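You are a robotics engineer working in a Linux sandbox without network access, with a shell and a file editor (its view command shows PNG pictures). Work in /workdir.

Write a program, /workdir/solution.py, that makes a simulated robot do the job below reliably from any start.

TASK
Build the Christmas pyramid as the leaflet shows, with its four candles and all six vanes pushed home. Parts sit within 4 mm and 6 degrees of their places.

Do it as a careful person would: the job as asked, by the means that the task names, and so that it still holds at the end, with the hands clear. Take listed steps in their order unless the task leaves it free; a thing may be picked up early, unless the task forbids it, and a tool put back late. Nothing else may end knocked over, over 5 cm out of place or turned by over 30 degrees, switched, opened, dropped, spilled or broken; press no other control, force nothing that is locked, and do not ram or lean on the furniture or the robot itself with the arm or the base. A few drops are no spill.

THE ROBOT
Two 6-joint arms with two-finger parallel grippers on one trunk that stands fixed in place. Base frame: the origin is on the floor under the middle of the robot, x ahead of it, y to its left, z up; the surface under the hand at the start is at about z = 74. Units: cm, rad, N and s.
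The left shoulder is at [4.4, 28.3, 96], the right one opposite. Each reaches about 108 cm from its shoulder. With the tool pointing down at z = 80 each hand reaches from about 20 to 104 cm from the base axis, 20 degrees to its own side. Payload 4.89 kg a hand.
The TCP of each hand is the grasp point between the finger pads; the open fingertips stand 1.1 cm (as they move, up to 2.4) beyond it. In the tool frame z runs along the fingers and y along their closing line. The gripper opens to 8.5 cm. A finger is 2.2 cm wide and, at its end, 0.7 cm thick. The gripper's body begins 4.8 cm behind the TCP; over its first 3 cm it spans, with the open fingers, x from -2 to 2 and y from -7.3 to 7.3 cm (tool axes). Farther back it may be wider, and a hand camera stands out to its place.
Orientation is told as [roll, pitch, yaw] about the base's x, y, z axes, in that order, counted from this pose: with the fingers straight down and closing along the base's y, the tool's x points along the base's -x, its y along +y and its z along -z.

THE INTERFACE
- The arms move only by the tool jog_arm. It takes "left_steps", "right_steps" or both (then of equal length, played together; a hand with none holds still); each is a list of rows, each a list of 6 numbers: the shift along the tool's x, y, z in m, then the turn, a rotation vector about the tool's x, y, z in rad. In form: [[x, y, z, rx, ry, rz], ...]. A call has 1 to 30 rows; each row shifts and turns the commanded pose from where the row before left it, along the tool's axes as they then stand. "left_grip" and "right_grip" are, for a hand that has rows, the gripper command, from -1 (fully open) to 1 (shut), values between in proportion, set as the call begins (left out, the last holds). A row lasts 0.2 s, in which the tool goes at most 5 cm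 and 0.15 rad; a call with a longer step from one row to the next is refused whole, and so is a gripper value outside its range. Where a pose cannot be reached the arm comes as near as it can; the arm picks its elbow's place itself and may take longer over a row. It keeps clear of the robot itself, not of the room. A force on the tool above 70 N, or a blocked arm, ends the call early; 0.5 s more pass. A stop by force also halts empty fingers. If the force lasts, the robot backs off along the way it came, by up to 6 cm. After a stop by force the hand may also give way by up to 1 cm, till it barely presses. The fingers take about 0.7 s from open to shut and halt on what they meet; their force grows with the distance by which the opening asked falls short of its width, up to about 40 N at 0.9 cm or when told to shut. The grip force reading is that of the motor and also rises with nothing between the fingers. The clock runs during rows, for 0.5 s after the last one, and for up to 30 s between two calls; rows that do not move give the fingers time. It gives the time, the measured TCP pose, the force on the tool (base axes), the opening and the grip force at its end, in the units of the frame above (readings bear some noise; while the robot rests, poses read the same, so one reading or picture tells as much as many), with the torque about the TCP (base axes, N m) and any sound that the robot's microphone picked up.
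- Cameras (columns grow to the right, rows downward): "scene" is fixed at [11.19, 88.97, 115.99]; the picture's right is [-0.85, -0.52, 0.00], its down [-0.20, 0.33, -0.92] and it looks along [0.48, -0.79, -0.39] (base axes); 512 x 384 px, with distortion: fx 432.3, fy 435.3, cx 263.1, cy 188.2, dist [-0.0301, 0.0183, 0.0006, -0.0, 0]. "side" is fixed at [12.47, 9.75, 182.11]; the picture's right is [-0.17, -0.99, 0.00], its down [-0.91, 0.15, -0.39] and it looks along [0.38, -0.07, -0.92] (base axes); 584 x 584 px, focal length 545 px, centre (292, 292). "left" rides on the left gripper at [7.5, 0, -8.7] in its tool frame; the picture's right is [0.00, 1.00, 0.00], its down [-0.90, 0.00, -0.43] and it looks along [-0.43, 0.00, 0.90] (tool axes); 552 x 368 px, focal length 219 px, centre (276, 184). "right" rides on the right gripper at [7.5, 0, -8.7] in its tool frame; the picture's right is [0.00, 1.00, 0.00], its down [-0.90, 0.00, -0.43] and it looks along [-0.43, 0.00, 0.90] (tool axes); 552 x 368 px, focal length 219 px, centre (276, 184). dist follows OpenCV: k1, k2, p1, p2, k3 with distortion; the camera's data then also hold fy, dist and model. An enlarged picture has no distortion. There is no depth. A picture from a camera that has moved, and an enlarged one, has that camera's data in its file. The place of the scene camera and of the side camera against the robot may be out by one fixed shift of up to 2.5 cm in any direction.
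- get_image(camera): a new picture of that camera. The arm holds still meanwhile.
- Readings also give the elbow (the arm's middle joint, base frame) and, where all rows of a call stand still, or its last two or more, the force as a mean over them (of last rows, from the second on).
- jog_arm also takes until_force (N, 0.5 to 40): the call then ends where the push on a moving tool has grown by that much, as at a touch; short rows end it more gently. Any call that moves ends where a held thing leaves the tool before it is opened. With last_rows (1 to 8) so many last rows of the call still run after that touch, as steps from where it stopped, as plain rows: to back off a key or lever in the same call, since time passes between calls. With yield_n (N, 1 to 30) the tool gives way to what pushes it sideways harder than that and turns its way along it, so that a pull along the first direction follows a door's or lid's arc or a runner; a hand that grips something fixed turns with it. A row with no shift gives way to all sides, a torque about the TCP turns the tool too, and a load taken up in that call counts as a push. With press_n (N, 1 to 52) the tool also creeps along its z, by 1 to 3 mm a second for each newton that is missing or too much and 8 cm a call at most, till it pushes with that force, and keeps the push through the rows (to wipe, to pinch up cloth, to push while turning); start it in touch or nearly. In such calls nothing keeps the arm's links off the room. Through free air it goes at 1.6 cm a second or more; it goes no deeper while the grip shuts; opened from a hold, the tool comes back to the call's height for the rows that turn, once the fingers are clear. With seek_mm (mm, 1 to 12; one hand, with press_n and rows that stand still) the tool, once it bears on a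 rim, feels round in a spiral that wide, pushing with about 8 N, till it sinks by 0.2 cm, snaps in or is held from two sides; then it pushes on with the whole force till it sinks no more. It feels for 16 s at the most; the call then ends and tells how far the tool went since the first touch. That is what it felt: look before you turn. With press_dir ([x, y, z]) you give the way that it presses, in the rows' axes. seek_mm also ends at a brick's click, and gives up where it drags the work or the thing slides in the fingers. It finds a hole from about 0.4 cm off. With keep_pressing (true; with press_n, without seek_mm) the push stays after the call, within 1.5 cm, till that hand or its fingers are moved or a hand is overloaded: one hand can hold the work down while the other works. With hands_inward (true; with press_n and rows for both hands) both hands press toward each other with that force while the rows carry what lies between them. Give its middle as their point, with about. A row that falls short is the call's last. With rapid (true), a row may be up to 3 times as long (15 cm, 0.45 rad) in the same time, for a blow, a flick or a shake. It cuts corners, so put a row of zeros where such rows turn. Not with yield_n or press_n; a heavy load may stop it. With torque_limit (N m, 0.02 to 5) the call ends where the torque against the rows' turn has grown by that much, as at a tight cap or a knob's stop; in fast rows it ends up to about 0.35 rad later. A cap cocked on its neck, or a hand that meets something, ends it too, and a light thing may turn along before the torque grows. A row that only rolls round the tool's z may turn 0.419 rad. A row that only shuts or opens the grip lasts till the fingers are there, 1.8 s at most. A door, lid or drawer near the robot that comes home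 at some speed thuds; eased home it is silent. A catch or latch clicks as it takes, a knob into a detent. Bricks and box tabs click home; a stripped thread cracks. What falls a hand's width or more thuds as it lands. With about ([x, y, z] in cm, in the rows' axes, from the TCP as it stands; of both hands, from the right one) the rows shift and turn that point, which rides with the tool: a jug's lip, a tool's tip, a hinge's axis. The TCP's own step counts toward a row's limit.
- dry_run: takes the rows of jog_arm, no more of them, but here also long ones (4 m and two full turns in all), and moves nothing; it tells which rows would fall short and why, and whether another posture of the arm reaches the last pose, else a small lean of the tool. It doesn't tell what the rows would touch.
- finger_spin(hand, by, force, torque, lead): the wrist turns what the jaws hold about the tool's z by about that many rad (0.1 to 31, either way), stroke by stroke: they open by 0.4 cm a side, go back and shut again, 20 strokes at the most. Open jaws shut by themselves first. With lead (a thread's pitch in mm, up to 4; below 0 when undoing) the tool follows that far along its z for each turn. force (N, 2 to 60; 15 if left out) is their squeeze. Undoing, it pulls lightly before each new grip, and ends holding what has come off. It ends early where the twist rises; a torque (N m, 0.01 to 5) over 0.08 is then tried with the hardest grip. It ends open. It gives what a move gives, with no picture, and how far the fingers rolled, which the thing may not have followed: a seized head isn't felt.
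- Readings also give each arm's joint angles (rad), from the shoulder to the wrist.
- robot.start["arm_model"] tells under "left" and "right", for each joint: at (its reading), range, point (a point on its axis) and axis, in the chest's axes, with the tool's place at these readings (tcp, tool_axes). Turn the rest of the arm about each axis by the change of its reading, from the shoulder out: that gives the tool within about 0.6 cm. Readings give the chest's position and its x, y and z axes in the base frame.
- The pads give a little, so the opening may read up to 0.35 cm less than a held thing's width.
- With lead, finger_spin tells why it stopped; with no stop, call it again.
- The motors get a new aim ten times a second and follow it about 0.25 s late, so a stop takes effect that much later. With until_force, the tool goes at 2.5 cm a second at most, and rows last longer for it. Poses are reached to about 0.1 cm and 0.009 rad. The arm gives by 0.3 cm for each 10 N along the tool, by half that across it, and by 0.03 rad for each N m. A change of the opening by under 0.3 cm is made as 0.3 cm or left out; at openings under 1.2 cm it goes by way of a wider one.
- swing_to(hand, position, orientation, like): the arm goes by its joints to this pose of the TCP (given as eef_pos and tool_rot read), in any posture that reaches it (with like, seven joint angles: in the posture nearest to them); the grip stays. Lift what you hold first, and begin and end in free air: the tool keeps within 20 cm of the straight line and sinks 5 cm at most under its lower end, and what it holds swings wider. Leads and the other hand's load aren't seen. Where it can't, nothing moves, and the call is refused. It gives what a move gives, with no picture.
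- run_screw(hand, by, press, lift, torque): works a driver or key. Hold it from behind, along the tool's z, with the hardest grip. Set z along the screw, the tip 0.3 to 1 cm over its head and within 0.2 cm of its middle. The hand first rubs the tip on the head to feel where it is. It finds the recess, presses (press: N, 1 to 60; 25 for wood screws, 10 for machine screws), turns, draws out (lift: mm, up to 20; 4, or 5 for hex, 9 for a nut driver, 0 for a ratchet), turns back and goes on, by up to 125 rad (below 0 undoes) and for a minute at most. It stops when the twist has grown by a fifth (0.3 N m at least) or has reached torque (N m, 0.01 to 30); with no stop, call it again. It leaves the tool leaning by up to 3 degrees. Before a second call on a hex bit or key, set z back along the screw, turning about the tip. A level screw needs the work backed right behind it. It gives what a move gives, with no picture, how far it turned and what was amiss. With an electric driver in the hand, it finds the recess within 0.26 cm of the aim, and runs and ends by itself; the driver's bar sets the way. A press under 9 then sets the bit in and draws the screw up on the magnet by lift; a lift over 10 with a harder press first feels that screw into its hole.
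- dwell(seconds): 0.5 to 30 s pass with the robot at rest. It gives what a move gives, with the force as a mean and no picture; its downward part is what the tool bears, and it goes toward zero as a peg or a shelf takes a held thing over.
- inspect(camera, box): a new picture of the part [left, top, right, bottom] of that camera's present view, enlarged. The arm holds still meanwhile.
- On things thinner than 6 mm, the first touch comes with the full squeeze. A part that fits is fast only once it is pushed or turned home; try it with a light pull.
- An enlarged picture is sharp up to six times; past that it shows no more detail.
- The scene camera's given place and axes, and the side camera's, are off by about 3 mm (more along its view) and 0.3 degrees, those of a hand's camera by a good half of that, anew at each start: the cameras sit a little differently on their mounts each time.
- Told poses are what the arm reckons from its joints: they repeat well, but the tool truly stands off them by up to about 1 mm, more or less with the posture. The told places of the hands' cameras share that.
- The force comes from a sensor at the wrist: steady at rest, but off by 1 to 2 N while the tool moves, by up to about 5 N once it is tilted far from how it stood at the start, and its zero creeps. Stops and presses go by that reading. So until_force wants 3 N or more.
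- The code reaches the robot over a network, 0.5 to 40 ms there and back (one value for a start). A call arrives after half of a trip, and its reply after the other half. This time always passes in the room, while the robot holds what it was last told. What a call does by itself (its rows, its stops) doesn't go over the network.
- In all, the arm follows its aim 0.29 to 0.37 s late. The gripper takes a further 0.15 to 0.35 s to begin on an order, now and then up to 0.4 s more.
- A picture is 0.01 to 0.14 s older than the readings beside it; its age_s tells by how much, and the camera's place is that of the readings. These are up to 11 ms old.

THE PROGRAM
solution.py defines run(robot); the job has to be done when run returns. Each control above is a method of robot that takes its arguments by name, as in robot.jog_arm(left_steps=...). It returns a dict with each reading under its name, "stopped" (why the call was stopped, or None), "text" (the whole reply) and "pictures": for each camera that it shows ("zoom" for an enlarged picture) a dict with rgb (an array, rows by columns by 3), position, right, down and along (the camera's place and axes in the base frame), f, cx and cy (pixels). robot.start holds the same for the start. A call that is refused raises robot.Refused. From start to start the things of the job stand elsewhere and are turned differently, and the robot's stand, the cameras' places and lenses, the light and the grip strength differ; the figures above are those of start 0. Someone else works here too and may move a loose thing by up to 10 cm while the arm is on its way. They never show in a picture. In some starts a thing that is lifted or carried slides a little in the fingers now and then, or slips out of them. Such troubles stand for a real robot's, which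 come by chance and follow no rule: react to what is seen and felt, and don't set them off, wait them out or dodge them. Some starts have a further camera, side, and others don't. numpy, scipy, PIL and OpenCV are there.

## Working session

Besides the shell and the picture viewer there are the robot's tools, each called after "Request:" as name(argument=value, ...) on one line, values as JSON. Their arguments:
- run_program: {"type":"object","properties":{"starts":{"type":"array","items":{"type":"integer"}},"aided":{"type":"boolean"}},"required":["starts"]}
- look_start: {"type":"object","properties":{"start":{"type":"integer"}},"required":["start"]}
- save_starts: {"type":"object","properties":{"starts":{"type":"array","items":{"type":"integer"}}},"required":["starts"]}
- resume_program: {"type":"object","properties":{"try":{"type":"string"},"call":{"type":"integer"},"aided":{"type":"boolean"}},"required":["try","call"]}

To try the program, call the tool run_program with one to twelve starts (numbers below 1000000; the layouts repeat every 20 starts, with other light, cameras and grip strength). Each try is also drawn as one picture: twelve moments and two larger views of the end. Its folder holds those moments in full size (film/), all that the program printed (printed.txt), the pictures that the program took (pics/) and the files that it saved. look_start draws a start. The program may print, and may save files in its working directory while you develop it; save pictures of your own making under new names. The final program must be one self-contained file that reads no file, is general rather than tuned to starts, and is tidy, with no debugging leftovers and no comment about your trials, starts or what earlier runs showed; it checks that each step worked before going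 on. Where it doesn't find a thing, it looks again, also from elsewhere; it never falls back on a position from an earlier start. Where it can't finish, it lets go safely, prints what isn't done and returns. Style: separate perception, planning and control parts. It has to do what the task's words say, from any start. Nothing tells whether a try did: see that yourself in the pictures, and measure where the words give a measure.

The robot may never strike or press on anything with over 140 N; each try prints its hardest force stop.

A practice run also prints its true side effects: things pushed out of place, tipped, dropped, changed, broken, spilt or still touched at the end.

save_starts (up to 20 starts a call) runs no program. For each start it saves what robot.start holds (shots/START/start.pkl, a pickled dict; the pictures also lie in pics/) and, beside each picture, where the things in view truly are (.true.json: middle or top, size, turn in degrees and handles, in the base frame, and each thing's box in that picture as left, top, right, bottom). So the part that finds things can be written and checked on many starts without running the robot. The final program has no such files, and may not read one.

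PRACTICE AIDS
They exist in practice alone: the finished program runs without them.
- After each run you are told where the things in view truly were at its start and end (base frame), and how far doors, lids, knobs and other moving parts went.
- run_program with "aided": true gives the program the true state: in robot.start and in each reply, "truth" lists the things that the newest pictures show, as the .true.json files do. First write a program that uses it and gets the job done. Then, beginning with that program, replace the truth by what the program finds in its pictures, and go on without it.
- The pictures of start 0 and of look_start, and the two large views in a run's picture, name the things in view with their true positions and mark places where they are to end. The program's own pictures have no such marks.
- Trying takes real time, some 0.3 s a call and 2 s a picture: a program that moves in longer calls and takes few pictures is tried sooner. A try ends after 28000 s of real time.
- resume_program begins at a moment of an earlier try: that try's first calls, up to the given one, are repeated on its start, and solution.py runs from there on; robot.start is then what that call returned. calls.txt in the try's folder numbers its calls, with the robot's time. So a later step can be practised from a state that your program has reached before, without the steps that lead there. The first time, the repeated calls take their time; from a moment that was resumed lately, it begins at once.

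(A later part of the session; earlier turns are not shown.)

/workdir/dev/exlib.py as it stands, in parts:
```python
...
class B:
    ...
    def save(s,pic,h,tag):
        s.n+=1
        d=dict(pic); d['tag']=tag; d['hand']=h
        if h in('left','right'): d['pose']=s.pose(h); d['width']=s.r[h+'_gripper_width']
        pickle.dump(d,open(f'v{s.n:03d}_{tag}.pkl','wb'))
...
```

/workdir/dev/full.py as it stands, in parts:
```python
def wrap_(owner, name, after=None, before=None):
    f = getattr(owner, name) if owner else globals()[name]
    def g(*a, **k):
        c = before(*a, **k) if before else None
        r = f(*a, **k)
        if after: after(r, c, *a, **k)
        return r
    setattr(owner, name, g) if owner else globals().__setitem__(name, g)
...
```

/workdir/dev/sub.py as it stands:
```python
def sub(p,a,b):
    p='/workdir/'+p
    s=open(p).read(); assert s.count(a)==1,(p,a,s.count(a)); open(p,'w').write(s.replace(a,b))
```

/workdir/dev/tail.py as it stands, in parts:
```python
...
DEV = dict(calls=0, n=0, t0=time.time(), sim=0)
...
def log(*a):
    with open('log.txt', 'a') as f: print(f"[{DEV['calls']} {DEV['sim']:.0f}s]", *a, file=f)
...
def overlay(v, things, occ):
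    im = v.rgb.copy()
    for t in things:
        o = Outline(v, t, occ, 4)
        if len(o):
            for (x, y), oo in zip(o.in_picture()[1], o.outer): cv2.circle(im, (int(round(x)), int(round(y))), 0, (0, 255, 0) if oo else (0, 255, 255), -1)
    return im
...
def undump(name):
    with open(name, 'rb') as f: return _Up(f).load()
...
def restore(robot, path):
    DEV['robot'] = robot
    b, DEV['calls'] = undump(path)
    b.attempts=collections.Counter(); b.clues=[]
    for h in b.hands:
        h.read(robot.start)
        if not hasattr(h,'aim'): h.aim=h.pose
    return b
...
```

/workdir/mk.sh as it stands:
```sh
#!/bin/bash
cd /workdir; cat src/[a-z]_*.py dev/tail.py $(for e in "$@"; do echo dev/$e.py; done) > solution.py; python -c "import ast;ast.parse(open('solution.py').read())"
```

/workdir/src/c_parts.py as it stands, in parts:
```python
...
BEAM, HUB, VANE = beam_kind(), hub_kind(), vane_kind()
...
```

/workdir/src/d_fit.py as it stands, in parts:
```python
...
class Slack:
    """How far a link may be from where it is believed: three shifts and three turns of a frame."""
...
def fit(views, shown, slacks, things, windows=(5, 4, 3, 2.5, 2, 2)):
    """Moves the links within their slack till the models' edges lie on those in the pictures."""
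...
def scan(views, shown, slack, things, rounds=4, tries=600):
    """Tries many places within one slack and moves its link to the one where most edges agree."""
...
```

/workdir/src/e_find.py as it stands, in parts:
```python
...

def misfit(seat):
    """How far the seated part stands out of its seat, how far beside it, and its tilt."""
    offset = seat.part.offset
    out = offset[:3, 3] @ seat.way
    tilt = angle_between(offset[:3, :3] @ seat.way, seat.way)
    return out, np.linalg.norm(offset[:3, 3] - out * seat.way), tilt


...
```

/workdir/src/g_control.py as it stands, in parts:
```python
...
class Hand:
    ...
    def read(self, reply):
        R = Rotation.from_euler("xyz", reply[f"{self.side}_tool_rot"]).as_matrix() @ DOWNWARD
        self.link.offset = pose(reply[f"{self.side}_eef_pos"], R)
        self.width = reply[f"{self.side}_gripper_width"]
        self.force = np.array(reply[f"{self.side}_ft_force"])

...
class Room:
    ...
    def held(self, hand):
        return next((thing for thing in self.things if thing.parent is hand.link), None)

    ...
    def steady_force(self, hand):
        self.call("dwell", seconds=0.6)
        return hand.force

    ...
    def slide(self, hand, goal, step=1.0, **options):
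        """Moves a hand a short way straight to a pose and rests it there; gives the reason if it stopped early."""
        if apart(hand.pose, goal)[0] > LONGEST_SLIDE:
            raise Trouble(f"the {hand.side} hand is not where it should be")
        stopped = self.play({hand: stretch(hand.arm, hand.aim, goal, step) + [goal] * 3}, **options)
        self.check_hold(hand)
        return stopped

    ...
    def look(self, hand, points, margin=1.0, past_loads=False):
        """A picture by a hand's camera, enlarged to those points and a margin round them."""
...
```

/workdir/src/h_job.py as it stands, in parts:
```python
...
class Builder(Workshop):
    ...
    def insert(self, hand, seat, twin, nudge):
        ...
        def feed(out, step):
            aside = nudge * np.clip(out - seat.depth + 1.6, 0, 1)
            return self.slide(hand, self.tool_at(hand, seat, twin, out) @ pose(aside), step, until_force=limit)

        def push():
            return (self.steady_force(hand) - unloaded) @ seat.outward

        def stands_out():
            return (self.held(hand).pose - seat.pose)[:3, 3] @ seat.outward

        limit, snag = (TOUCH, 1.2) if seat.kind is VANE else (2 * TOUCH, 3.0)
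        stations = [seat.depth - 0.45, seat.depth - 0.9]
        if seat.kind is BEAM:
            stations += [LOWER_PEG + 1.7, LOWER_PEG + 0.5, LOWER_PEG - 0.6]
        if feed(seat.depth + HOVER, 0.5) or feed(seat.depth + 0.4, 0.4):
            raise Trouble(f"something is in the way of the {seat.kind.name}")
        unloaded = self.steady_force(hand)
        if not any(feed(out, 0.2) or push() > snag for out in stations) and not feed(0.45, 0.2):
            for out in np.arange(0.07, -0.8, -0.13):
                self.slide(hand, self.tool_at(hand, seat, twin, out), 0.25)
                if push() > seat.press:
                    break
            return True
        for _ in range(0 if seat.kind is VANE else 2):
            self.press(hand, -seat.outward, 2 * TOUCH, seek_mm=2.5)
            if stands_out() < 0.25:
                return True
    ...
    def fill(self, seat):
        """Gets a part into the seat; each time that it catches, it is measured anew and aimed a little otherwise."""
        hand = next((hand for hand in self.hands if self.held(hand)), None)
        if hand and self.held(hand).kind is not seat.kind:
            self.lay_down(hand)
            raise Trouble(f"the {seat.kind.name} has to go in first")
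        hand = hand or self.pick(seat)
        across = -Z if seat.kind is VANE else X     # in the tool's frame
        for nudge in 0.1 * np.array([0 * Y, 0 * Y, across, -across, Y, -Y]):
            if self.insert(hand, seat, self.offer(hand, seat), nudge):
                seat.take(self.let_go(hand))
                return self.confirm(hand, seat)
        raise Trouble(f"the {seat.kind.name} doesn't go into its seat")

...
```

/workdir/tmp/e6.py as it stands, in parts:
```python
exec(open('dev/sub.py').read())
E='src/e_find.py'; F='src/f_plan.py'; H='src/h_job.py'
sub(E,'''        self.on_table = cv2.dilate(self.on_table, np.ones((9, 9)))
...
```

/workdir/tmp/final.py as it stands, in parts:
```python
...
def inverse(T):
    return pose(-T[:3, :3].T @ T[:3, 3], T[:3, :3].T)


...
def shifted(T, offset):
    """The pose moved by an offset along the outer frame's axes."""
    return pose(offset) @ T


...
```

```bash
cd /workdir && sed -n 428,448p runs/036_start163/calls.txt | cut -c1-260; cat dev/tail.py
```

```text
428 804.5 s dwell
429 808.6 s jog_arm
430 808.6 s inspect
431 812.8 s jog_arm
432 813.1 s inspect
433 813.1 s inspect
434 816.1 s jog_arm
435 818.2 s jog_arm
436 819.3 s dwell
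437 821.8 s jog_arm
438 823.0 s dwell
439 825.0 s jog_arm
440 826.1 s dwell
441 828.5 s jog_arm
442 830.4 s jog_arm
443 831.5 s dwell
444 833.6 s jog_arm
445 835.7 s jog_arm
446 836.0 s inspect
447 836.0 s inspect
448 841.2 s jog_arm


# ---------------------------------------------------------------- development only
import pickle, time, os, warnings
warnings.filterwarnings('ignore', message='Gimbal')
from PIL import Image
np.set_printoptions(precision=3, suppress=True, linewidth=170)
DEV = dict(calls=0, n=0, t0=time.time(), sim=0)
_call = Room.call
def _dcall(self, control, **a):
    r = _call(self, control, **a); DEV['calls'] += 1; DEV['sim'] = r.get('time', DEV['sim']); DEV['last'] = r
    if r.get('stopped') and 'as much as was asked' not in r['stopped']: log('  [stop]', r['stopped'][:200])
    t = r.get('text', '')
    for line in t.split('\n'):
        if 'sound' in line.lower() or 'heard' in line.lower(): log('  [snd]', line[:200])
    return r
Room.call = _dcall
_play = Room.play
def _dplay(self, paths, *a, **k):
    r = _play(self, paths, *a, **k)
    for h, p in paths.items():
        if not r and apart(p[-1], h.pose)[0] > .5 and 'press_n' not in k and np.linalg.norm(h.force) < 6: log('  [short]', h.side, P(inverse(p[-1]) @ h.pose), DEV['last']['text'].replace('\n', ' | ')[:900])
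    return r
Room.play = _dplay
def log(*a):
    with open('log.txt', 'a') as f: print(f"[{DEV['calls']} {DEV['sim']:.0f}s]", *a, file=f)
def eul(T): return np.degrees(Rotation.from_matrix(T[:3, :3]).as_euler('xyz'))
def P(T): return f'{T[:3,3]} {eul(T).round(1)}'
def overlay(v, things, occ):
    im = v.rgb.copy()
    for t in things:
        o = Outline(v, t, occ, 4)
        if len(o):
            for (x, y), oo in zip(o.in_picture()[1], o.outer): cv2.circle(im, (int(round(x)), int(round(y))), 0, (0, 255, 0) if oo else (0, 255, 255), -1)
    return im
def snap(tag, views, things, occ):
    DEV['n'] += 1
    ims = [overlay(v, things, occ) for v in views]
    if len(ims) > 2: ims = [np.vstack(ims[k:k + 2]) if len(ims[k:k + 2]) == 2 else np.vstack([ims[k], 0 * ims[k]]) for k in range(0, len(ims), 2)]
    Image.fromarray(np.hstack(ims)).save(f"o{DEV['calls']:04d}_{tag}.jpg", quality=90)
KINDS = {k.name: k for k in (BASE, TURNTABLE, PILLAR, CANDLE, BEAM, HUB, VANE, CANDLE_RACK, VANE_RACK, LEAFLET)}
class _Pk(pickle.Pickler):
    def persistent_id(s, o):
        if isinstance(o, Kind) and o.name in KINDS: return ('kind', o.name)
        if isinstance(o, type) and globals().get(o.__name__) is o and o.__module__ == Kind.__module__: return ('cls', o.__name__)
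        if o is DEV.get('robot', _Pk): return ('robot', '')
class _Up(pickle.Unpickler):
    def persistent_load(s, p): return KINDS[p[1]] if p[0] == 'kind' else globals()[p[1]] if p[0] == 'cls' else DEV.get('robot')
def _vstate(v): return {k: x for k, x in v.__dict__.items() if k not in ('edge_distance', 'lab', 'chances')}
def _vset(v, d):
    v.__dict__.update(d); v.chances = None
    v.lab = cv2.GaussianBlur(cv2.cvtColor(v.rgb.astype(np.float32) / 255, cv2.COLOR_RGB2Lab), (0, 0), 0.8)
View.__getstate__ = _vstate; View.__setstate__ = _vset
Evidence.__getstate__ = lambda e: {k: e.__dict__[k] for k in ('inland', 'size')}
def dump(name, o):
    with open(name, 'wb') as f: _Pk(f).dump(o)
def undump(name):
    with open(name, 'rb') as f: return _Up(f).load()
def checkpoint(b, tag):
    dump(f'ck_{tag}.pkl', (b, DEV['calls'])); log('checkpoint', tag)
def restore(robot, path):
    DEV['robot'] = robot
    b, DEV['calls'] = undump(path)
    b.attempts=collections.Counter(); b.clues=[]
    for h in b.hands:
        h.read(robot.start)
        if not hasattr(h,'aim'): h.aim=h.pose
    return b
def probe(b, hand, way, total, step=.15, limit=25):
    A = hand.aim; f0 = hand.force.copy(); p0 = hand.pose[:3, 3].copy(); out = []
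    for k in range(int(total / step)):
        b.play({hand: [shifted(A, way * step * (k + 1))]}); hand.aim = shifted(A, way * step * (k + 1))
        f = hand.force - f0; d = hand.pose[:3, 3] - p0
        out.append(f'{d@way:.2f}:{-f@way:.1f}/{np.linalg.norm(f-(f@way)*way):.1f}')
        if np.linalg.norm(f) > limit: break
    log('probe', ' '.join(out)); return A
_try = Room.try_travel
def _dtry(self, hand, goal, *a, **k):
    r = _try(self, hand, goal, *a, **k)
    if not r: DEV['noway'] = DEV.get('noway', 0) + 1; DEV['nw'] = (hand.side, P(hand.pose), '->', P(goal))
    return r
Room.try_travel = _dtry
_route = route
def route(*a):
    t = time.process_time(); r = _route(*a); t = time.process_time() - t
    if t > 2: log('  [slow route]', round(t, 1), r and len(r))
    return r
def guarded(f):
    import traceback
    def run(robot):
        try: f(robot)
        except Exception as e:
            print('EXC', repr(e)); log('EXC', repr(e), [(x.name, x.lineno) for x in traceback.extract_tb(e.__traceback__)][1:])
    return run
```

```bash
cd /workdir && cat > dev/exp.py <<'EOF'
@guarded
def run(robot):
    b = restore(robot, '/workdir/runs/036_start163/ck_0413.pkl')
    views, things, seat, part, c = undump('/workdir/runs/036_start163/s0433.pkl')
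    hand = b.hands[1]; other = b.hands[0]
    for h in b.hands: h.aim = h.pose
    part.parent = hand.link
    pts = np.array([seat.mouth + d for d in (2.5 * Z, -2.5 * Z, 4 * seat.outward, -2 * seat.outward)])
    rows = []
    for k in range(7):
        vs = [b.look(hand, pts), b.look(other, pts)]
        rows.append(np.hstack([cv2.resize(overlay(v, [part], []), (480, 320)) for v in vs]))
        log(k, (inverse(seat.pose) @ part.pose)[:3, 3], b.steady_force(hand), hand.width)
        if k < 6: b.slide(hand, shifted(hand.aim, -0.37 * seat.outward), 0.2)
    Image.fromarray(np.vstack(rows[:4])).save('a.jpg'); Image.fromarray(np.vstack(rows[4:])).save('b.jpg')
EOF
./mk.sh exp; ls runs/036_start163/ck_04*
```

```text
runs/036_start163/ck_0413.pkl
runs/036_start163/ck_0459.pkl
```

Request:
resume_program(try="036_start163", call=436)

```text
start 163: the program ran to its end; ended at 839 s after 27 calls; force stops 0; side effects: py vane3 is still touched; picture: runs/037_start163/film.png
truly, at the start (base frame, cm): pyramid base middle [41.7, 4.8, 75.7], turned -85.0 degrees; pyramid turntable middle [27.6, 51.4, 82.4], turned 54.0 degrees; turned pillar middle [48.5, 28.5, 81.3], turned 180.0 degrees; turned pillar middle [48.5, 22.0, 81.3], turned 180.0 degrees; thin candle middle [35.5, 40.5, 78.3], turned 180.0 degrees; thin candle middle [35.5, 34.3, 78.3], turned 180.0 degrees; thin candle middle [35.5, 28.1, 78.3], turned 180.0 degrees; thin candle middle [35.5, 21.9, 78.3], turned 180.0 degrees; cross beam middle [25.2, 31.5, 74.6], turned -73.0 degrees; rotor hub middle [33.3, -22.8, 77.5], turned 176.0 degrees; rotor vane middle [40.9, -17.3, 78.0], turned 86.0 degrees; rotor vane middle [48.1, -17.7, 78.0], turned 86.0 degrees; rotor vane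 middle [55.3, -18.2, 78.0], turned 86.0 degrees; rotor vane middle [40.1, -29.2, 78.0], turned -94.0 degrees; rotor vane middle [47.3, -29.7, 78.0], turned -94.0 degrees; rotor vane middle [54.5, -30.2, 78.0], turned -94.0 degrees
truly, at the end (base frame, cm): pyramid base middle [41.8, 4.8, 75.7], turned -85.0 degrees; pyramid turntable middle [41.1, 5.3, 84.3], turned -30.0 degrees; turned pillar middle [42.0, -2.3, 82.6], turned -122.0 degrees; turned pillar middle [40.8, 12.6, 82.6], turned 165.0 degrees; thin candle middle [49.1, -0.6, 79.5], turned 141.0 degrees; thin candle middle [35.5, -1.7, 79.5], turned 137.0 degrees; thin candle middle [48.1, 11.3, 79.5], turned 150.0 degrees; thin candle middle [34.5, 10.3, 79.5], turned 172.0 degrees; cross beam middle [40.9, 5.5, 88.1], turned -86.0 degrees; rotor hub middle [40.5, 5.8, 92.9], turned -157.0 degrees; rotor vane middle [39.6, -0.7, 93.9], turned -98.0 degrees; rotor vane middle [41.2, 12.4, 93.5], turned 84.0 degrees; rotor vane middle [55.3, -18.1, 78.0], turned 86.0 degrees; rotor vane middle [47.3, 0.6, 93.9], turned -37.0 degrees; rotor vane middle [47.4, -29.7, 78.0], turned -94.0 degrees; rotor vane middle [54.5, -30.1, 78.0], turned -94.0 degrees
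```

View /workdir/runs/037_start163/a.jpg

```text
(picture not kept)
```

```bash
cd /workdir && cat runs/037_start163/log.txt
```

```text
[416 821s] 0 [ 2.43  -0.022 -0.118] [ 0.1  0.8 -1.1] 1.21
[420 824s] 1 [ 2.043 -0.003 -0.118] [ 0.3  0.9 -1.4] 1.21
[424 827s] 2 [ 1.785 -0.053 -0.128] [0.7 1.  0. ] 1.21
[428 830s] 3 [ 1.426 -0.013  0.053] [ 0.9 -0.1  3.6] 1.21
[432 833s] 4 [1.13  0.003 0.107] [1.6 0.2 5.5] 1.21
[436 836s] 5 [0.797 0.002 0.142] [1.7 0.  5. ] 1.21
[440 839s] 6 [ 0.504 -0.006  0.112] [ 2.7 -1.7  5.6] 1.21
```

```bash
cd /workdir && cat runs/028_*/log.txt runs/034_*/log.txt runs/035_*/log.txt runs/036_*/log.txt | grep "insert vane" | sed 's/.*insert vane //' > tmp/iv.txt; wc -l tmp/iv.txt; grep -c CAUGHT tmp/iv.txt; grep CAUGHT tmp/iv.txt; python - <<'EOF'
import re,numpy as np
L=open('/workdir/tmp/iv.txt').read().split('\n')[:-1]
E=[]
for l in L:
    m=re.findall(r'\(([-\d.]+),([-\d.]+)\)',l)
    if len(m)>=2 and '[0. 0. 0.]' in l: E.append([float(x) for p in m[:2] for x in p]+[l.startswith('OK')])
E=np.array(E); print(len(E), E[:,:4].mean(0), E[:,:4].std(0), np.abs(E[:,:4]).max(0))
print(np.corrcoef(E[:,1],E[:,3])[0,1], np.corrcoef(E[:,0],E[:,2])[0,1])
for l in L:
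    m=re.findall(r'\(([-\d.]+),([-\d.]+)\)',l)
    if m and max(abs(float(x)) for x in m[0])>=0.1: print(l)
EOF
grep -h CAUGHT runs/036_*/log.txt
```

```text
143 tmp/iv.txt
23
CAUGHT [0. 0. 0.]  2.46(0.02,-0.05):0.0 1.57(0.03,-0.01):0.4 1.21! 3.28
CAUGHT [0. 0. 0.]  2.44(0.02,-0.03):0.0 1.53(-0.01,-0.00):0.2 1.23! 3.34
CAUGHT [0. 0. 0.]  2.44(-0.04,-0.05):0.0 1.60(-0.01,-0.06):0.4 1.27:2.5 3.12
CAUGHT [0. 0. 0.]  2.36(-0.05,-0.03):0.0 1.57(0.01,0.02):0.9 1.43! 3.22
CAUGHT [0. 0. 0.]  2.41(-0.05,-0.05):0.0 1.57(-0.04,-0.01):0.8 1.18! 3.30
CAUGHT [0. 0. 0.]  2.36(-0.03,-0.08):0.0 1.60(-0.02,-0.07):1.2 1.31! 3.28
CAUGHT [0. 0. 0.]  2.34(-0.03,-0.06):0.0 1.57(-0.06,-0.03):1.2 1.19:2.6 3.15
CAUGHT [0. 0. 0.]  2.42(0.06,-0.12):0.0 1.57(0.08,-0.05):1.1 1.36! 3.27
CAUGHT [0. 0. 0.]  2.40(0.03,-0.07):0.0 1.63(0.05,-0.04):0.5 1.33! 3.30
CAUGHT [0. 0. 0.]  2.40(0.03,-0.13):0.0 1.54(0.02,0.01):0.1 1.43! 3.25
CAUGHT [0. 0. 0.]  2.43(0.02,-0.05):0.0 1.59(0.03,-0.05):0.2 1.28! 3.34
CAUGHT [0. 0. 0.]  2.38(-0.05,-0.10):0.0 1.62(-0.03,0.04)! 3.23
CAUGHT [0. 0. 0.]  2.38(0.04,-0.06):0.0 1.56(0.06,0.01):1.9 3.28
CAUGHT [0. 0. 0.]  2.46(0.00,-0.12):0.0 1.63(-0.01,-0.11):0.4 1.21! 3.29
CAUGHT [0. 0. 0.]  2.45(0.03,-0.13):0.0 1.60(0.06,-0.04):1.0 1.32! 3.32
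CAUGHT [0. 0. 0.]  2.31(0.03,-0.07):0.0 1.47(0.02,-0.02):1.8 3.31
CAUGHT [0. 0. 0.]  2.36(0.00,-0.03):0.0 1.58(0.01,-0.04):1.2 1.28! 3.30
CAUGHT [0. 0. 0.]  2.41(-0.05,-0.13):0.0 1.53(0.01,-0.08):0.6 1.31! 3.36
CAUGHT [0. 0. 0.]  2.28(-0.03,-0.06):0.0 1.51(-0.02,-0.01):0.1 1.33! 3.30
CAUGHT [0. 0. 0.]  2.42(0.02,-0.00):0.0 1.50(0.01,0.02):0.7 1.41! 3.22
CAUGHT [0. 0. 0.]  2.39(0.03,-0.13):0.0 1.65(0.03,-0.07):1.1 1.32! 3.33
CAUGHT [0. 0. 0.]  2.40(-0.02,-0.07):0.0 1.52(0.02,-0.01):1.9 3.27
CAUGHT [0. 0. 0.]  2.37(-0.03,-0.02):0.0 1.54(-0.01,0.02):1.9 3.23
137 [ 0.00065693 -0.01605839  0.00021898 -0.00737226] [0.03928567 0.05212783 0.04534486 0.04588577] [0.11 0.13 0.12 0.16]
0.6203383458499404 0.6337998748033173
OK [0. 0. 0.]  2.38(-0.04,-0.10):0.0 1.48(-0.08,-0.04):-0.1 1.10:0.4 0.43 0.03:0.3 -0.08:0.1 -0.18:1.3
OK [0. 0. 0.]  2.34(-0.10,-0.03):0.0 1.54(-0.05,0.01):0.1 1.14:-0.3 0.44 0.05:0.3 -0.05:0.4 -0.18:1.1
CAUGHT [0. 0. 0.]  2.42(0.06,-0.12):0.0 1.57(0.08,-0.05):1.1 1.36! 3.27
CAUGHT [0. 0. 0.]  2.40(0.03,-0.13):0.0 1.54(0.02,0.01):0.1 1.43! 3.25
CAUGHT [0. 0. 0.]  2.38(-0.05,-0.10):0.0 1.62(-0.03,0.04)! 3.23
CAUGHT [0. 0. 0.]  2.46(0.00,-0.12):0.0 1.63(-0.01,-0.11):0.4 1.21! 3.29
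OK [0. 0. 0.]  2.32(-0.05,-0.12):0.0 1.51(-0.06,-0.07):0.4 1.10:-0.1 0.44 0.04:0.6 -0.07:0.3 -0.13:1.2
OK [0. 0. 0.]  2.39(0.11,-0.06):0.0 1.57(0.12,-0.01):-0.4 1.08:0.2 0.45 0.07:-0.1 -0.02:-0.0 -0.15:1.2
CAUGHT [0. 0. 0.]  2.45(0.03,-0.13):0.0 1.60(0.06,-0.04):1.0 1.32! 3.32
OK [-0.  -0.  -0.1]  2.44(-0.02,0.14):0.0 1.62(-0.00,0.08):0.4 1.14:-0.2 0.49 0.08:1.1
CAUGHT [0. 0. 0.]  2.41(-0.05,-0.13):0.0 1.53(0.01,-0.08):0.6 1.31! 3.36
OK [0. 0. 0.]  2.45(-0.01,-0.12):0.0 1.54(-0.04,-0.16):0.6 1.11:0.7 0.60 0.28:6.4
CAUGHT [0. 0. 0.]  2.39(0.03,-0.13):0.0 1.65(0.03,-0.07):1.1 1.32! 3.33
OK [0. 0. 0.]  2.44(-0.05,0.10):0.0 1.58(-0.07,0.09):-0.5 1.11:-0.3 0.46 0.06:-0.1 0.00:-0.3 -0.17:0.5 -0.33:1.5
[494 964s]   insert vane CAUGHT [0. 0. 0.]  2.41(-0.05,-0.13):0.0 1.53(0.01,-0.08):0.6 1.31! 3.36
[561 997s]   insert vane CAUGHT [0. 0. 0.]  2.28(-0.03,-0.06):0.0 1.51(-0.02,-0.01):0.1 1.33! 3.30
[573 1016s]   insert vane CAUGHT [0. 0. 0.]  2.42(0.02,-0.00):0.0 1.50(0.01,0.02):0.7 1.41! 3.22
[555 1109s]   insert vane CAUGHT [0. 0. 0.]  2.39(0.03,-0.13):0.0 1.65(0.03,-0.07):1.1 1.32! 3.33
[606 1201s]   insert vane CAUGHT [0. 0. 0.]  2.40(-0.02,-0.07):0.0 1.52(0.02,-0.01):1.9 3.27
[617 1220s]   insert vane CAUGHT [0. 0. 0.]  2.37(-0.03,-0.02):0.0 1.54(-0.01,0.02):1.9 3.23
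```

```bash
cd /workdir && python - <<'EOF'
import re,numpy as np
L=open('/workdir/tmp/iv.txt').read().split('\n')[:-1]
R=[]
for l in L:
    m=re.findall(r'\(([-\d.]+),([-\d.]+)\)',l)
    if m: R.append((float(m[0][1]), float(m[0][0]), l.startswith('OK') and ':6.4' not in l))
R=np.array(R)
for lo in np.arange(-0.14,0.16,0.03):
    k=(R[:,0]>=lo-1e-6)&(R[:,0]<lo+0.03-1e-6); print(round(lo,2),k.sum(),(R[k,2]==0).sum())
for lo in np.arange(-0.12,0.13,0.04):
    k=(R[:,1]>=lo-1e-6)&(R[:,1]<lo+0.04-1e-6); print('y',round(lo,2),k.sum(),(R[k,2]==0).sum())
EOF
grep -v "\[0. 0. 0.\]" tmp/iv.txt; cat runs/03[456]_*/log.txt | grep "meas vane.*SEATED" | sed 's/.*part \[\([^]]*\)\] \[\([^]]*\)\].*/\1 \2/' | python -c "
import sys,numpy as np
A=np.array([list(map(float,l.split())) for l in sys.stdin]); print(len(A),np.median(A,0).round(3),A.std(0).round(3))"
cat runs/028_*/log.txt runs/03[456]_*/log.txt | grep "insert" | grep -v vane | awk '{print $4,$5}' | sort | uniq -c
```

```text
-0.14 8 7
-0.11 4 1
-0.08 16 7
-0.05 32 7
-0.02 29 2
0.01 25 0
0.04 17 0
0.07 10 0
0.1 1 0
0.13 1 0
0.16 0 0
y -0.12 2 0
y -0.08 18 4
y -0.04 42 7
y 0.0 56 11
y 0.04 21 2
y 0.08 4 0
y 0.12 0 0
OK [-0.  -0.  -0.1]  2.37(-0.06,0.01):0.0 1.55(0.01,0.05):-0.3 1.07:-0.2 0.39 0.05:0.2 -0.05:-0.1 -0.19:0.5 -0.28:1.2
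OK [-0.  -0.  -0.1]  2.38(-0.02,0.08):0.0 1.52(0.03,0.00):-0.1 1.12:-0.2 0.44 0.09:-0.2 -0.04:-0.1 -0.16:0.4 -0.34:1.3
OK [-0.  -0.  -0.1]  2.38(-0.00,0.08):0.0 1.58(0.01,0.04):-0.1 1.14:-0.3 0.45 0.09:-0.4 0.02:-0.5 -0.10:-0.3 -0.30:0.6 -0.41:0.9 -0.54:1.6
OK [-0.  -0.  -0.1]  2.44(-0.02,0.14):0.0 1.62(-0.00,0.08):0.4 1.14:-0.2 0.49 0.08:1.1
OK [-0.  -0.  -0.1]  2.35(0.08,0.06):0.0 1.54(-0.02,0.04):-0.5 1.12:0.0 0.46 0.01:0.5 -0.06:0.4 -0.15:1.0
OK [-0.  -0.  -0.1]  2.45(0.04,0.04):0.0 1.52(0.06,0.08):0.4 1.08:0.4 0.52 0.08:0.0 -0.03:0.8 -0.18:1.4
90 [ 0.04  0.   -0.05  0.    1.5   0.1 ] [0.022 0.029 0.016 0.647 0.444 0.588]
     20 beam OK
     80 candle OK
     20 hub OK
     42 pillar OK
     21 turntable OK
```

```bash
cd /workdir && cat > tmp/edit.py <<'EOF'
exec(open('dev/sub.py').read())
sub('src/e_find.py', '''def misfit(seat):''', '''def hub_retreat(views, seat, things):
    """How far the hub has moved back along a vane's slot since it was measured."""
    hub, slack = [seat.parent.part], Slack(seat.parent, (0.6, 0.15, 0.15), 0.02, seat.pose)
    scan(views, hub, slack, things)
    fit(views, hub, [slack], things)
    seat.parent.offset = slack.start
    return -slack.taken[0]


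def misfit(seat):''')
sub('src/h_job.py', '''            return (self.held(hand).pose - seat.pose)[:3, 3] @ seat.outward

''', '''            return (self.held(hand).pose - seat.pose)[:3, 3] @ seat.outward

        def gives_way():    # the loose frame leans away from a tang that misses its slot, with hardly any force
            spots = self.spots(seat, self.held(hand))
            return hub_retreat([self.look(each, spots) for each in self.hands], seat, self.things) > 0.5

''')
sub('src/h_job.py', '''        if not any(feed(out, 0.2) or push() > snag for out in stations) and not feed(0.45, 0.2):
''', '''        caught = any(feed(out, 0.2) or push() > snag for out in stations) or (seat.kind is VANE and gives_way())
        if not caught and not feed(0.45, 0.2):
''')
sub('src/h_job.py', '''        across = -Z if seat.kind is VANE else X     # in the tool's frame
        for nudge in 0.1 * np.array([0 * Y, 0 * Y, across, -across, Y, -Y]):
''', '''        # In the tool's frame. A tang is aimed high, as the light hub yields upward but not downward.
        aim, across = (-0.09 * Z, Z) if seat.kind is VANE else (0 * Z, X)
        for nudge in aim + 0.1 * np.array([0 * Y, 0 * Y, -across, across, Y, -Y]):
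''')
EOF
python tmp/edit.py && awk 'length>120' src/*.py
cat >> dev/full.py <<'EOF'
def _hr(r, c, views, seat, things):
    if DEV.get('ins'): DEV['ins'][1].append(f' <{r:.2f}>')
wrap_(None, 'hub_retreat', _hr)
EOF
cat > dev/exp.py <<'EOF'
@guarded
def run(robot):
    b = restore(robot, '/workdir/runs/036_start163/ck_0413.pkl')
    views, things, seat, part, c = undump('/workdir/runs/036_start163/s0433.pkl')
    hand = b.hands[1]; other = b.hands[0]
    for h in b.hands: h.aim = h.pose
    part.parent = hand.link
    b.things = things
    for k in range(5):
        spots = b.spots(seat, part)
        t = time.process_time()
        r = hub_retreat([b.look(each, spots) for each in b.hands], seat, things)
        log(k, (inverse(seat.pose) @ part.pose)[:3, 3], b.steady_force(hand), 'retreat', r, time.process_time() - t)
        if k < 4: b.slide(hand, shifted(hand.aim, -0.37 * seat.outward), 0.2)
EOF
./mk.sh exp
```

```text
(no output)
```

Request:
resume_program(try="036_start163", call=436)

```text
start 163: the program ran to its end; ended at 834 s after 19 calls; force stops 0; side effects: py vane3 is still touched; picture: runs/038_start163/film.png
truly, at the start (base frame, cm): pyramid base middle [41.7, 4.8, 75.7], turned -85.0 degrees; pyramid turntable middle [27.6, 51.4, 82.4], turned 54.0 degrees; turned pillar middle [48.5, 28.5, 81.3], turned 180.0 degrees; turned pillar middle [48.5, 22.0, 81.3], turned 180.0 degrees; thin candle middle [35.5, 40.5, 78.3], turned 180.0 degrees; thin candle middle [35.5, 34.3, 78.3], turned 180.0 degrees; thin candle middle [35.5, 28.1, 78.3], turned 180.0 degrees; thin candle middle [35.5, 21.9, 78.3], turned 180.0 degrees; cross beam middle [25.2, 31.5, 74.6], turned -73.0 degrees; rotor hub middle [33.3, -22.8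, 77.5], turned 176.0 degrees; rotor vane middle [40.9, -17.3, 78.0], turned 86.0 degrees; rotor vane middle [48.1, -17.7, 78.0], turned 86.0 degrees; rotor vane middle [55.3, -18.2, 78.0], turned 86.0 degrees; rotor vane middle [40.1, -29.2, 78.0], turned -94.0 degrees; rotor vane middle [47.3, -29.7, 78.0], turned -94.0 degrees; rotor vane middle [54.5, -30.2, 78.0], turned -94.0 degrees
truly, at the end (base frame, cm): pyramid base middle [41.8, 4.8, 75.7], turned -85.0 degrees; pyramid turntable middle [41.4, 5.1, 84.3], turned -30.0 degrees; turned pillar middle [42.2, -2.4, 82.6], turned -122.0 degrees; turned pillar middle [40.9, 12.5, 82.6], turned 167.0 degrees; thin candle middle [49.1, -0.6, 79.5], turned 141.0 degrees; thin candle middle [35.5, -1.7, 79.5], turned 137.0 degrees; thin candle middle [48.1, 11.3, 79.5], turned 149.0 degrees; thin candle middle [34.6, 10.3, 79.5], turned 172.0 degrees; cross beam middle [41.4, 5.2, 88.1], turned -85.0 degrees; rotor hub middle [41.1, 5.4, 92.9], turned -158.0 degrees; rotor vane middle [40.1, -1.1, 93.8], turned -99.0 degrees; rotor vane middle [42.1, 12.0, 93.7], turned 82.0 degrees; rotor vane middle [55.3, -18.1, 78.0], turned 86.0 degrees; rotor vane middle [47.7, 0.3, 94.2], turned -37.0 degrees; rotor vane middle [47.4, -29.7, 78.0], turned -94.0 degrees; rotor vane middle [54.5, -30.1, 78.0], turned -94.0 degrees
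```

```bash
cd /workdir && cat runs/038_start163/log.txt
```

```text
[416 821s] 0 [ 2.43  -0.022 -0.118] [-0.3  0.7 -1.4] retreat -0.009826582166921656 0.41349573399999995
[420 824s] 1 [ 2.055  0.009 -0.132] [ 0.1  1.7 -1.5] retreat -0.018886920935152117 0.28693294199999997
[424 828s] 2 [ 1.764 -0.057 -0.121] [ 0.2  1.  -0.3] retreat 0.12156486611118272 0.30105341799999996
[428 831s] 3 [ 1.447 -0.009  0.046] [ 1.5 -0.8  4.1] retreat 0.4557809187036109 0.295492938
[432 834s] 4 [ 1.089 -0.026  0.153] [ 1.7 -0.9  5.3] retreat 0.8080669266566886 0.24978254
```

```bash
cd /workdir && cat > tmp/edit.py <<'EOF'
exec(open('dev/sub.py').read())
sub('src/h_job.py', "A tang is aimed high, as the light hub yields upward but not downward.", "A tang is aimed a little high, to clear the lower lip of its slot.")
EOF
python tmp/edit.py && ./mk.sh full
```

```text
(no output)
```

Request:
run_program(starts=[226,247,268,289,310,331])

```text
start 226: the program ran to its end; ended at 1116 s after 610 calls; force stops 0; side effects: none; picture: runs/039_start226/film.png
truly, at the start (base frame, cm): pyramid base middle [42.2, 3.7, 75.7], turned 93.0 degrees; pyramid turntable middle [63.8, 39.9, 82.1], turned 179.0 degrees; turned pillar middle [52.6, 28.7, 81.3], turned 164.0 degrees; turned pillar middle [50.8, 22.4, 81.3], turned 164.0 degrees; thin candle middle [43.4, 43.8, 78.3], turned 164.0 degrees; thin candle middle [41.7, 37.8, 78.3], turned 164.0 degrees; thin candle middle [40.0, 31.9, 78.3], turned 164.0 degrees; thin candle middle [38.3, 25.9, 78.3], turned 164.0 degrees; cross beam middle [26.8, 29.1, 74.6], turned 73.0 degrees; rotor hub middle [32.2, -29.4, 77.5], turned -168.0 degrees; rotor vane middle [38.1, -22.0, 78.0], turned 102.0 degrees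; rotor vane middle [45.1, -20.6, 78.0], turned 102.0 degrees; rotor vane middle [52.2, -19.2, 78.0], turned 102.0 degrees; rotor vane middle [40.4, -33.8, 78.0], turned -78.0 degrees; rotor vane middle [47.5, -32.4, 78.0], turned -78.0 degrees; rotor vane middle [54.6, -30.9, 78.0], turned -78.0 degrees
truly, at the end (base frame, cm): pyramid base middle [42.2, 3.7, 75.7], turned 93.0 degrees; pyramid turntable middle [42.2, 3.7, 84.2], turned 149.0 degrees; turned pillar middle [42.6, -3.8, 82.5], turned -134.0 degrees; turned pillar middle [41.8, 11.2, 82.5], turned 76.0 degrees; thin candle middle [49.3, -1.9, 79.5], turned -38.0 degrees; thin candle middle [35.8, -2.6, 79.5], turned 140.0 degrees; thin candle middle [48.7, 10.1, 79.5], turned 122.0 degrees; thin candle middle [35.1, 9.4, 79.5], turned 147.0 degrees; cross beam middle [42.2, 3.7, 88.1], turned 93.0 degrees; rotor hub middle [42.2, 3.7, 92.9], turned -149.0 degrees; rotor vane middle [42.0, 10.3, 93.7], turned 92.0 degrees; rotor vane middle [47.9, 7.1, 93.7], turned 31.0 degrees; rotor vane middle [48.0, 0.5, 93.7], turned -29.0 degrees; rotor vane middle [42.4, -2.8, 93.7], turned -87.0 degrees; rotor vane middle [36.4, 6.9, 93.7], turned 152.0 degrees; rotor vane middle [36.5, 0.4, 93.7], turned -149.0 degrees
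The pyramid is built.

start 247: the program ran to its end; ended at 1308 s after 693 calls; force stops 0; side effects: none; picture: runs/039_start247/film.png
truly, at the start (base frame, cm): pyramid base middle [49.2, 2.1, 75.7], turned 87.0 degrees; pyramid turntable middle [67.3, 42.7, 82.1], turned 118.0 degrees; turned pillar middle [59.7, 30.7, 81.3], turned -178.0 degrees; turned pillar middle [60.0, 24.2, 81.3], turned -178.0 degrees; thin candle middle [46.2, 42.1, 78.3], turned -178.0 degrees; thin candle middle [46.5, 35.9, 78.3], turned -178.0 degrees; thin candle middle [46.7, 29.7, 78.3], turned -178.0 degrees; thin candle middle [47.0, 23.5, 78.3], turned -178.0 degrees; cross beam middle [40.1, 48.7, 74.6], turned -90.0 degrees; rotor hub middle [39.3, -24.3, 77.5], turned 169.0 degrees; rotor vane middle [47.4, -22.4, 78.0], turned 93.0 degrees; rotor vane middle [54.5, -21.9, 78.0], turned 93.0 degrees; rotor vane middle [61.7, -21.5, 78.0], turned 93.0 degrees; rotor vane middle [48.0, -34.3, 78.0], turned -87.0 degrees; rotor vane middle [55.2, -33.9, 78.0], turned -87.0 degrees; rotor vane middle [62.4, -33.5, 78.0], turned -87.0 degrees
truly, at the end (base frame, cm): pyramid base middle [49.6, 2.3, 75.7], turned 83.0 degrees; pyramid turntable middle [49.5, 2.4, 84.2], turned 65.0 degrees; turned pillar middle [50.5, 9.8, 82.5], turned 120.0 degrees; turned pillar middle [48.6, -5.1, 82.5], turned -76.0 degrees; thin candle middle [43.6, 9.1, 79.5], turned 147.0 degrees; thin candle middle [57.1, 7.4, 79.5], turned 112.0 degrees; thin candle middle [42.1, -2.7, 79.5], turned -152.0 degrees; thin candle middle [55.6, -4.5, 79.5], turned 25.0 degrees; cross beam middle [49.6, 2.4, 88.1], turned 83.0 degrees; rotor hub middle [49.5, 2.4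, 92.9], turned -160.0 degrees; rotor vane middle [44.5, 6.6, 93.7], turned 140.0 degrees; rotor vane middle [50.7, 8.9, 93.7], turned 80.0 degrees; rotor vane middle [48.3, -4.1, 93.7], turned -101.0 degrees; rotor vane middle [54.5, -1.9, 93.7], turned -41.0 degrees; rotor vane middle [43.3, 0.2, 93.7], turned -160.0 degrees; rotor vane middle [55.8, 4.5, 93.7], turned 19.0 degrees
Setback: the beam slipped out of the fingers.
Setback: the hub slipped out of the fingers.
The pyramid is built.

start 268: the program ran to its end; ended at 1101 s after 613 calls; force stops 0; side effects: none; picture: runs/039_start268/film.png
truly, at the start (base frame, cm): pyramid base middle [38.1, -6.2, 75.7], turned -89.0 degrees; pyramid turntable middle [60.7, 39.9, 82.1], turned 158.0 degrees; turned pillar middle [55.0, 19.3, 81.3], turned 170.0 degrees; turned pillar middle [53.8, 12.9, 81.3], turned 170.0 degrees; thin candle middle [44.3, 33.4, 78.3], turned 170.0 degrees; thin candle middle [43.2, 27.3, 78.3], turned 170.0 degrees; thin candle middle [42.1, 21.2, 78.3], turned 170.0 degrees; thin candle middle [41.0, 15.1, 78.3], turned 170.0 degrees; cross beam middle [28.6, 22.2, 74.6], turned -108.0 degrees; rotor hub middle [29.9, -27.8, 77.5], turned -99.0 degrees; rotor vane middle [39.3, -28.8, 78.0], turned 67.0 degrees; rotor vane middle [45.9, -31.6, 78.0], turned 67.0 degrees; rotor vane middle [52.6, -34.3, 78.0], turned 67.0 degrees; rotor vane middle [34.7, -39.9, 78.0], turned -113.0 degrees; rotor vane middle [41.3, -42.6, 78.0], turned -113.0 degrees; rotor vane middle [48.0, -45.4, 78.0], turned -113.0 degrees
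truly, at the end (base frame, cm): pyramid base middle [38.1, -6.3, 75.7], turned -89.0 degrees; pyramid turntable middle [38.1, -6.3, 84.2], turned 97.0 degrees; turned pillar middle [37.9, 1.2, 82.5], turned 122.0 degrees; turned pillar middle [38.2, -13.8, 82.5], turned -68.0 degrees; thin candle middle [31.2, -0.4, 79.5], turned 167.0 degrees; thin candle middle [44.8, -0.2, 79.5], turned 140.0 degrees; thin candle middle [31.4, -12.4, 79.5], turned -146.0 degrees; thin candle middle [45.0, -12.2, 79.5], turned 45.0 degrees; cross beam middle [38.1, -6.3, 88.1], turned 91.0 degrees; rotor hub middle [38.0, -6.3, 92.9], turned -87.0 degrees; rotor vane middle [32.6, -10.0, 93.6], turned -145.0 degrees; rotor vane middle [32.1, -3.3, 93.7], turned 154.0 degrees; rotor vane middle [44.0, -9.2, 93.7], turned -26.0 degrees; rotor vane middle [37.5, 0.3, 93.7], turned 95.0 degrees; rotor vane middle [38.4, -12.9, 93.7], turned -87.0 degrees; rotor vane middle [43.5, -2.6, 93.8], turned 34.0 degrees
The pyramid is built.

start 289: the program ran to its end; ended at 1024 s after 579 calls; force stops 0; side effects: none; picture: runs/039_start289/film.png
truly, at the start (base frame, cm): pyramid base middle [48.2, 5.0, 75.7], turned -2.0 degrees; pyramid turntable middle [63.9, 33.0, 82.4], turned -172.0 degrees; turned pillar middle [47.3, 29.8, 81.3], turned -177.0 degrees; turned pillar middle [47.7, 23.3, 81.3], turned -177.0 degrees; thin candle middle [33.7, 41.1, 78.3], turned -177.0 degrees; thin candle middle [34.0, 34.9, 78.3], turned -177.0 degrees; thin candle middle [34.4, 28.7, 78.3], turned -177.0 degrees; thin candle middle [34.7, 22.5, 78.3], turned -177.0 degrees; cross beam middle [26.2, 32.8, 74.6], turned -99.0 degrees; rotor hub middle [25.6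, 10.2, 76.7], turned 122.0 degrees; rotor vane middle [41.1, -21.5, 78.0], turned 105.0 degrees; rotor vane middle [48.1, -19.7, 78.0], turned 105.0 degrees; rotor vane middle [55.0, -17.8, 78.0], turned 105.0 degrees; rotor vane middle [44.2, -33.1, 78.0], turned -75.0 degrees; rotor vane middle [51.2, -31.3, 78.0], turned -75.0 degrees; rotor vane middle [58.1, -29.4, 78.0], turned -75.0 degrees
truly, at the end (base frame, cm): pyramid base middle [48.3, 5.0, 75.7], turned -2.0 degrees; pyramid turntable middle [48.2, 5.0, 84.2], turned 155.0 degrees; turned pillar middle [55.8, 4.7, 82.5], turned 144.0 degrees; turned pillar middle [40.8, 5.3, 82.5], turned -160.0 degrees; thin candle middle [54.5, 11.5, 79.5], turned -139.0 degrees; thin candle middle [54.0, -2.1, 79.5], turned 153.0 degrees; thin candle middle [42.5, 12.0, 79.5], turned 84.0 degrees; thin candle middle [42.0, -1.6, 79.5], turned 147.0 degrees; cross beam middle [48.2, 5.0, 88.1], turned 178.0 degrees; rotor hub middle [48.2, 5.0, 92.9], turned 125.0 degrees; rotor vane middle [41.7, 4.5, 93.7], turned -177.0 degrees; rotor vane middle [54.8, 5.7, 93.7], turned 7.0 degrees; rotor vane middle [51.1, 10.9, 93.7], turned 65.0 degrees; rotor vane middle [52.0, -0.4, 93.7], turned -55.0 degrees; rotor vane middle [44.5, 10.4, 93.7], turned 124.0 degrees; rotor vane middle [45.3, -0.9, 93.7], turned -117.0 degrees
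The pyramid is built.

start 310: the program ran to its end; ended at 1068 s after 603 calls; force stops 0; side effects: none; picture: runs/039_start310/film.png
truly, at the start (base frame, cm): pyramid base middle [64.6, 5.5, 75.7], turned -77.0 degrees; pyramid turntable middle [79.5, 55.1, 82.1], turned -7.0 degrees; turned pillar middle [76.6, 35.6, 81.3], turned -177.0 degrees; turned pillar middle [76.9, 29.1, 81.3], turned -177.0 degrees; thin candle middle [63.1, 46.9, 78.3], turned -177.0 degrees; thin candle middle [63.4, 40.7, 78.3], turned -177.0 degrees; thin candle middle [63.7, 34.5, 78.3], turned -177.0 degrees; thin candle middle [64.0, 28.3, 78.3], turned -177.0 degrees; cross beam middle [51.5, 38.7, 74.6], turned -58.0 degrees; rotor hub middle [50.8, -17.2, 77.5], turned -123.0 degrees; rotor vane middle [60.0, -17.4, 78.0], turned 79.0 degrees; rotor vane middle [67.0, -18.8, 78.0], turned 79.0 degrees; rotor vane middle [74.1, -20.2, 78.0], turned 79.0 degrees; rotor vane middle [57.6, -29.1, 78.0], turned -101.0 degrees; rotor vane middle [64.7, -30.6, 78.0], turned -101.0 degrees; rotor vane middle [71.7, -32.0, 78.0], turned -101.0 degrees
truly, at the end (base frame, cm): pyramid base middle [64.7, 5.5, 75.7], turned -77.0 degrees; pyramid turntable middle [64.7, 5.5, 84.2], turned -45.0 degrees; turned pillar middle [66.3, -1.8, 82.5], turned 125.0 degrees; turned pillar middle [63.0, 12.8, 82.5], turned -176.0 degrees; thin candle middle [72.7, 1.2, 79.5], turned 2.0 degrees; thin candle middle [59.4, -1.8, 79.5], turned 158.0 degrees; thin candle middle [70.0, 12.8, 79.5], turned 138.0 degrees; thin candle middle [56.8, 9.9, 79.5], turned -142.0 degrees; cross beam middle [64.7, 5.5, 88.1], turned -77.0 degrees; rotor hub middle [64.7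, 5.5, 92.9], turned -99.0 degrees; rotor vane middle [65.9, 12.0, 93.7], turned 80.0 degrees; rotor vane middle [69.8, 1.4, 93.7], turned -39.0 degrees; rotor vane middle [70.9, 7.8, 93.7], turned 21.0 degrees; rotor vane middle [63.7, -1.0, 93.7], turned -99.0 degrees; rotor vane middle [59.6, 9.7, 93.7], turned 140.0 degrees; rotor vane middle [58.5, 3.2, 93.7], turned -159.0 degrees
The pyramid is built.

start 331: the program ran to its end; ended at 1056 s after 591 calls; force stops 0; side effects: none; picture: runs/039_start331/film.png
truly, at the start (base frame, cm): pyramid base middle [42.3, -3.6, 75.7], turned -86.0 degrees; pyramid turntable middle [63.6, 29.5, 82.4], turned 6.0 degrees; turned pillar middle [47.9, 24.6, 81.3], turned 180.0 degrees; turned pillar middle [47.9, 18.1, 81.3], turned 180.0 degrees; thin candle middle [35.0, 36.7, 78.3], turned 180.0 degrees; thin candle middle [34.9, 30.5, 78.3], turned 180.0 degrees; thin candle middle [34.9, 24.3, 78.3], turned 180.0 degrees; thin candle middle [34.8, 18.1, 78.3], turned 180.0 degrees; cross beam middle [26.8, 14.2, 74.6], turned -89.0 degrees; rotor hub middle [58.1, -29.0, 76.7], turned -102.0 degrees; rotor vane middle [33.7, -28.1, 78.0], turned 74.0 degrees; rotor vane middle [40.6, -30.1, 78.0], turned 74.0 degrees; rotor vane middle [47.6, -32.2, 78.0], turned 74.0 degrees; rotor vane middle [30.4, -39.6, 78.0], turned -106.0 degrees; rotor vane middle [37.3, -41.6, 78.0], turned -106.0 degrees; rotor vane middle [44.2, -43.7, 78.0], turned -106.0 degrees
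truly, at the end (base frame, cm): pyramid base middle [42.4, -3.6, 75.7], turned -86.0 degrees; pyramid turntable middle [42.4, -3.6, 84.2], turned -37.0 degrees; turned pillar middle [43.0, -11.1, 82.5], turned 130.0 degrees; turned pillar middle [41.9, 3.9, 82.5], turned 166.0 degrees; thin candle middle [49.6, -9.1, 79.5], turned 134.0 degrees; thin candle middle [36.1, -10.1, 79.5], turned -170.0 degrees; thin candle middle [48.8, 2.8, 79.5], turned 151.0 degrees; thin candle middle [35.2, 1.9, 79.5], turned -148.0 degrees; cross beam middle [42.4, -3.6, 88.1], turned -86.0 degrees; rotor hub middle [42.4, -3.6, 92.9], turned -71.0 degrees; rotor vane middle [46.7, 1.4, 93.7], turned 49.0 degrees; rotor vane middle [48.9, -4.9, 93.7], turned -11.0 degrees; rotor vane middle [44.7, -9.8, 93.7], turned -69.0 degrees; rotor vane middle [38.1, -8.6, 93.7], turned -131.0 degrees; rotor vane middle [40.2, 2.6, 93.7], turned 109.0 degrees; rotor vane middle [35.9, -2.5, 93.7], turned 171.0 degrees
The pyramid is built.
```

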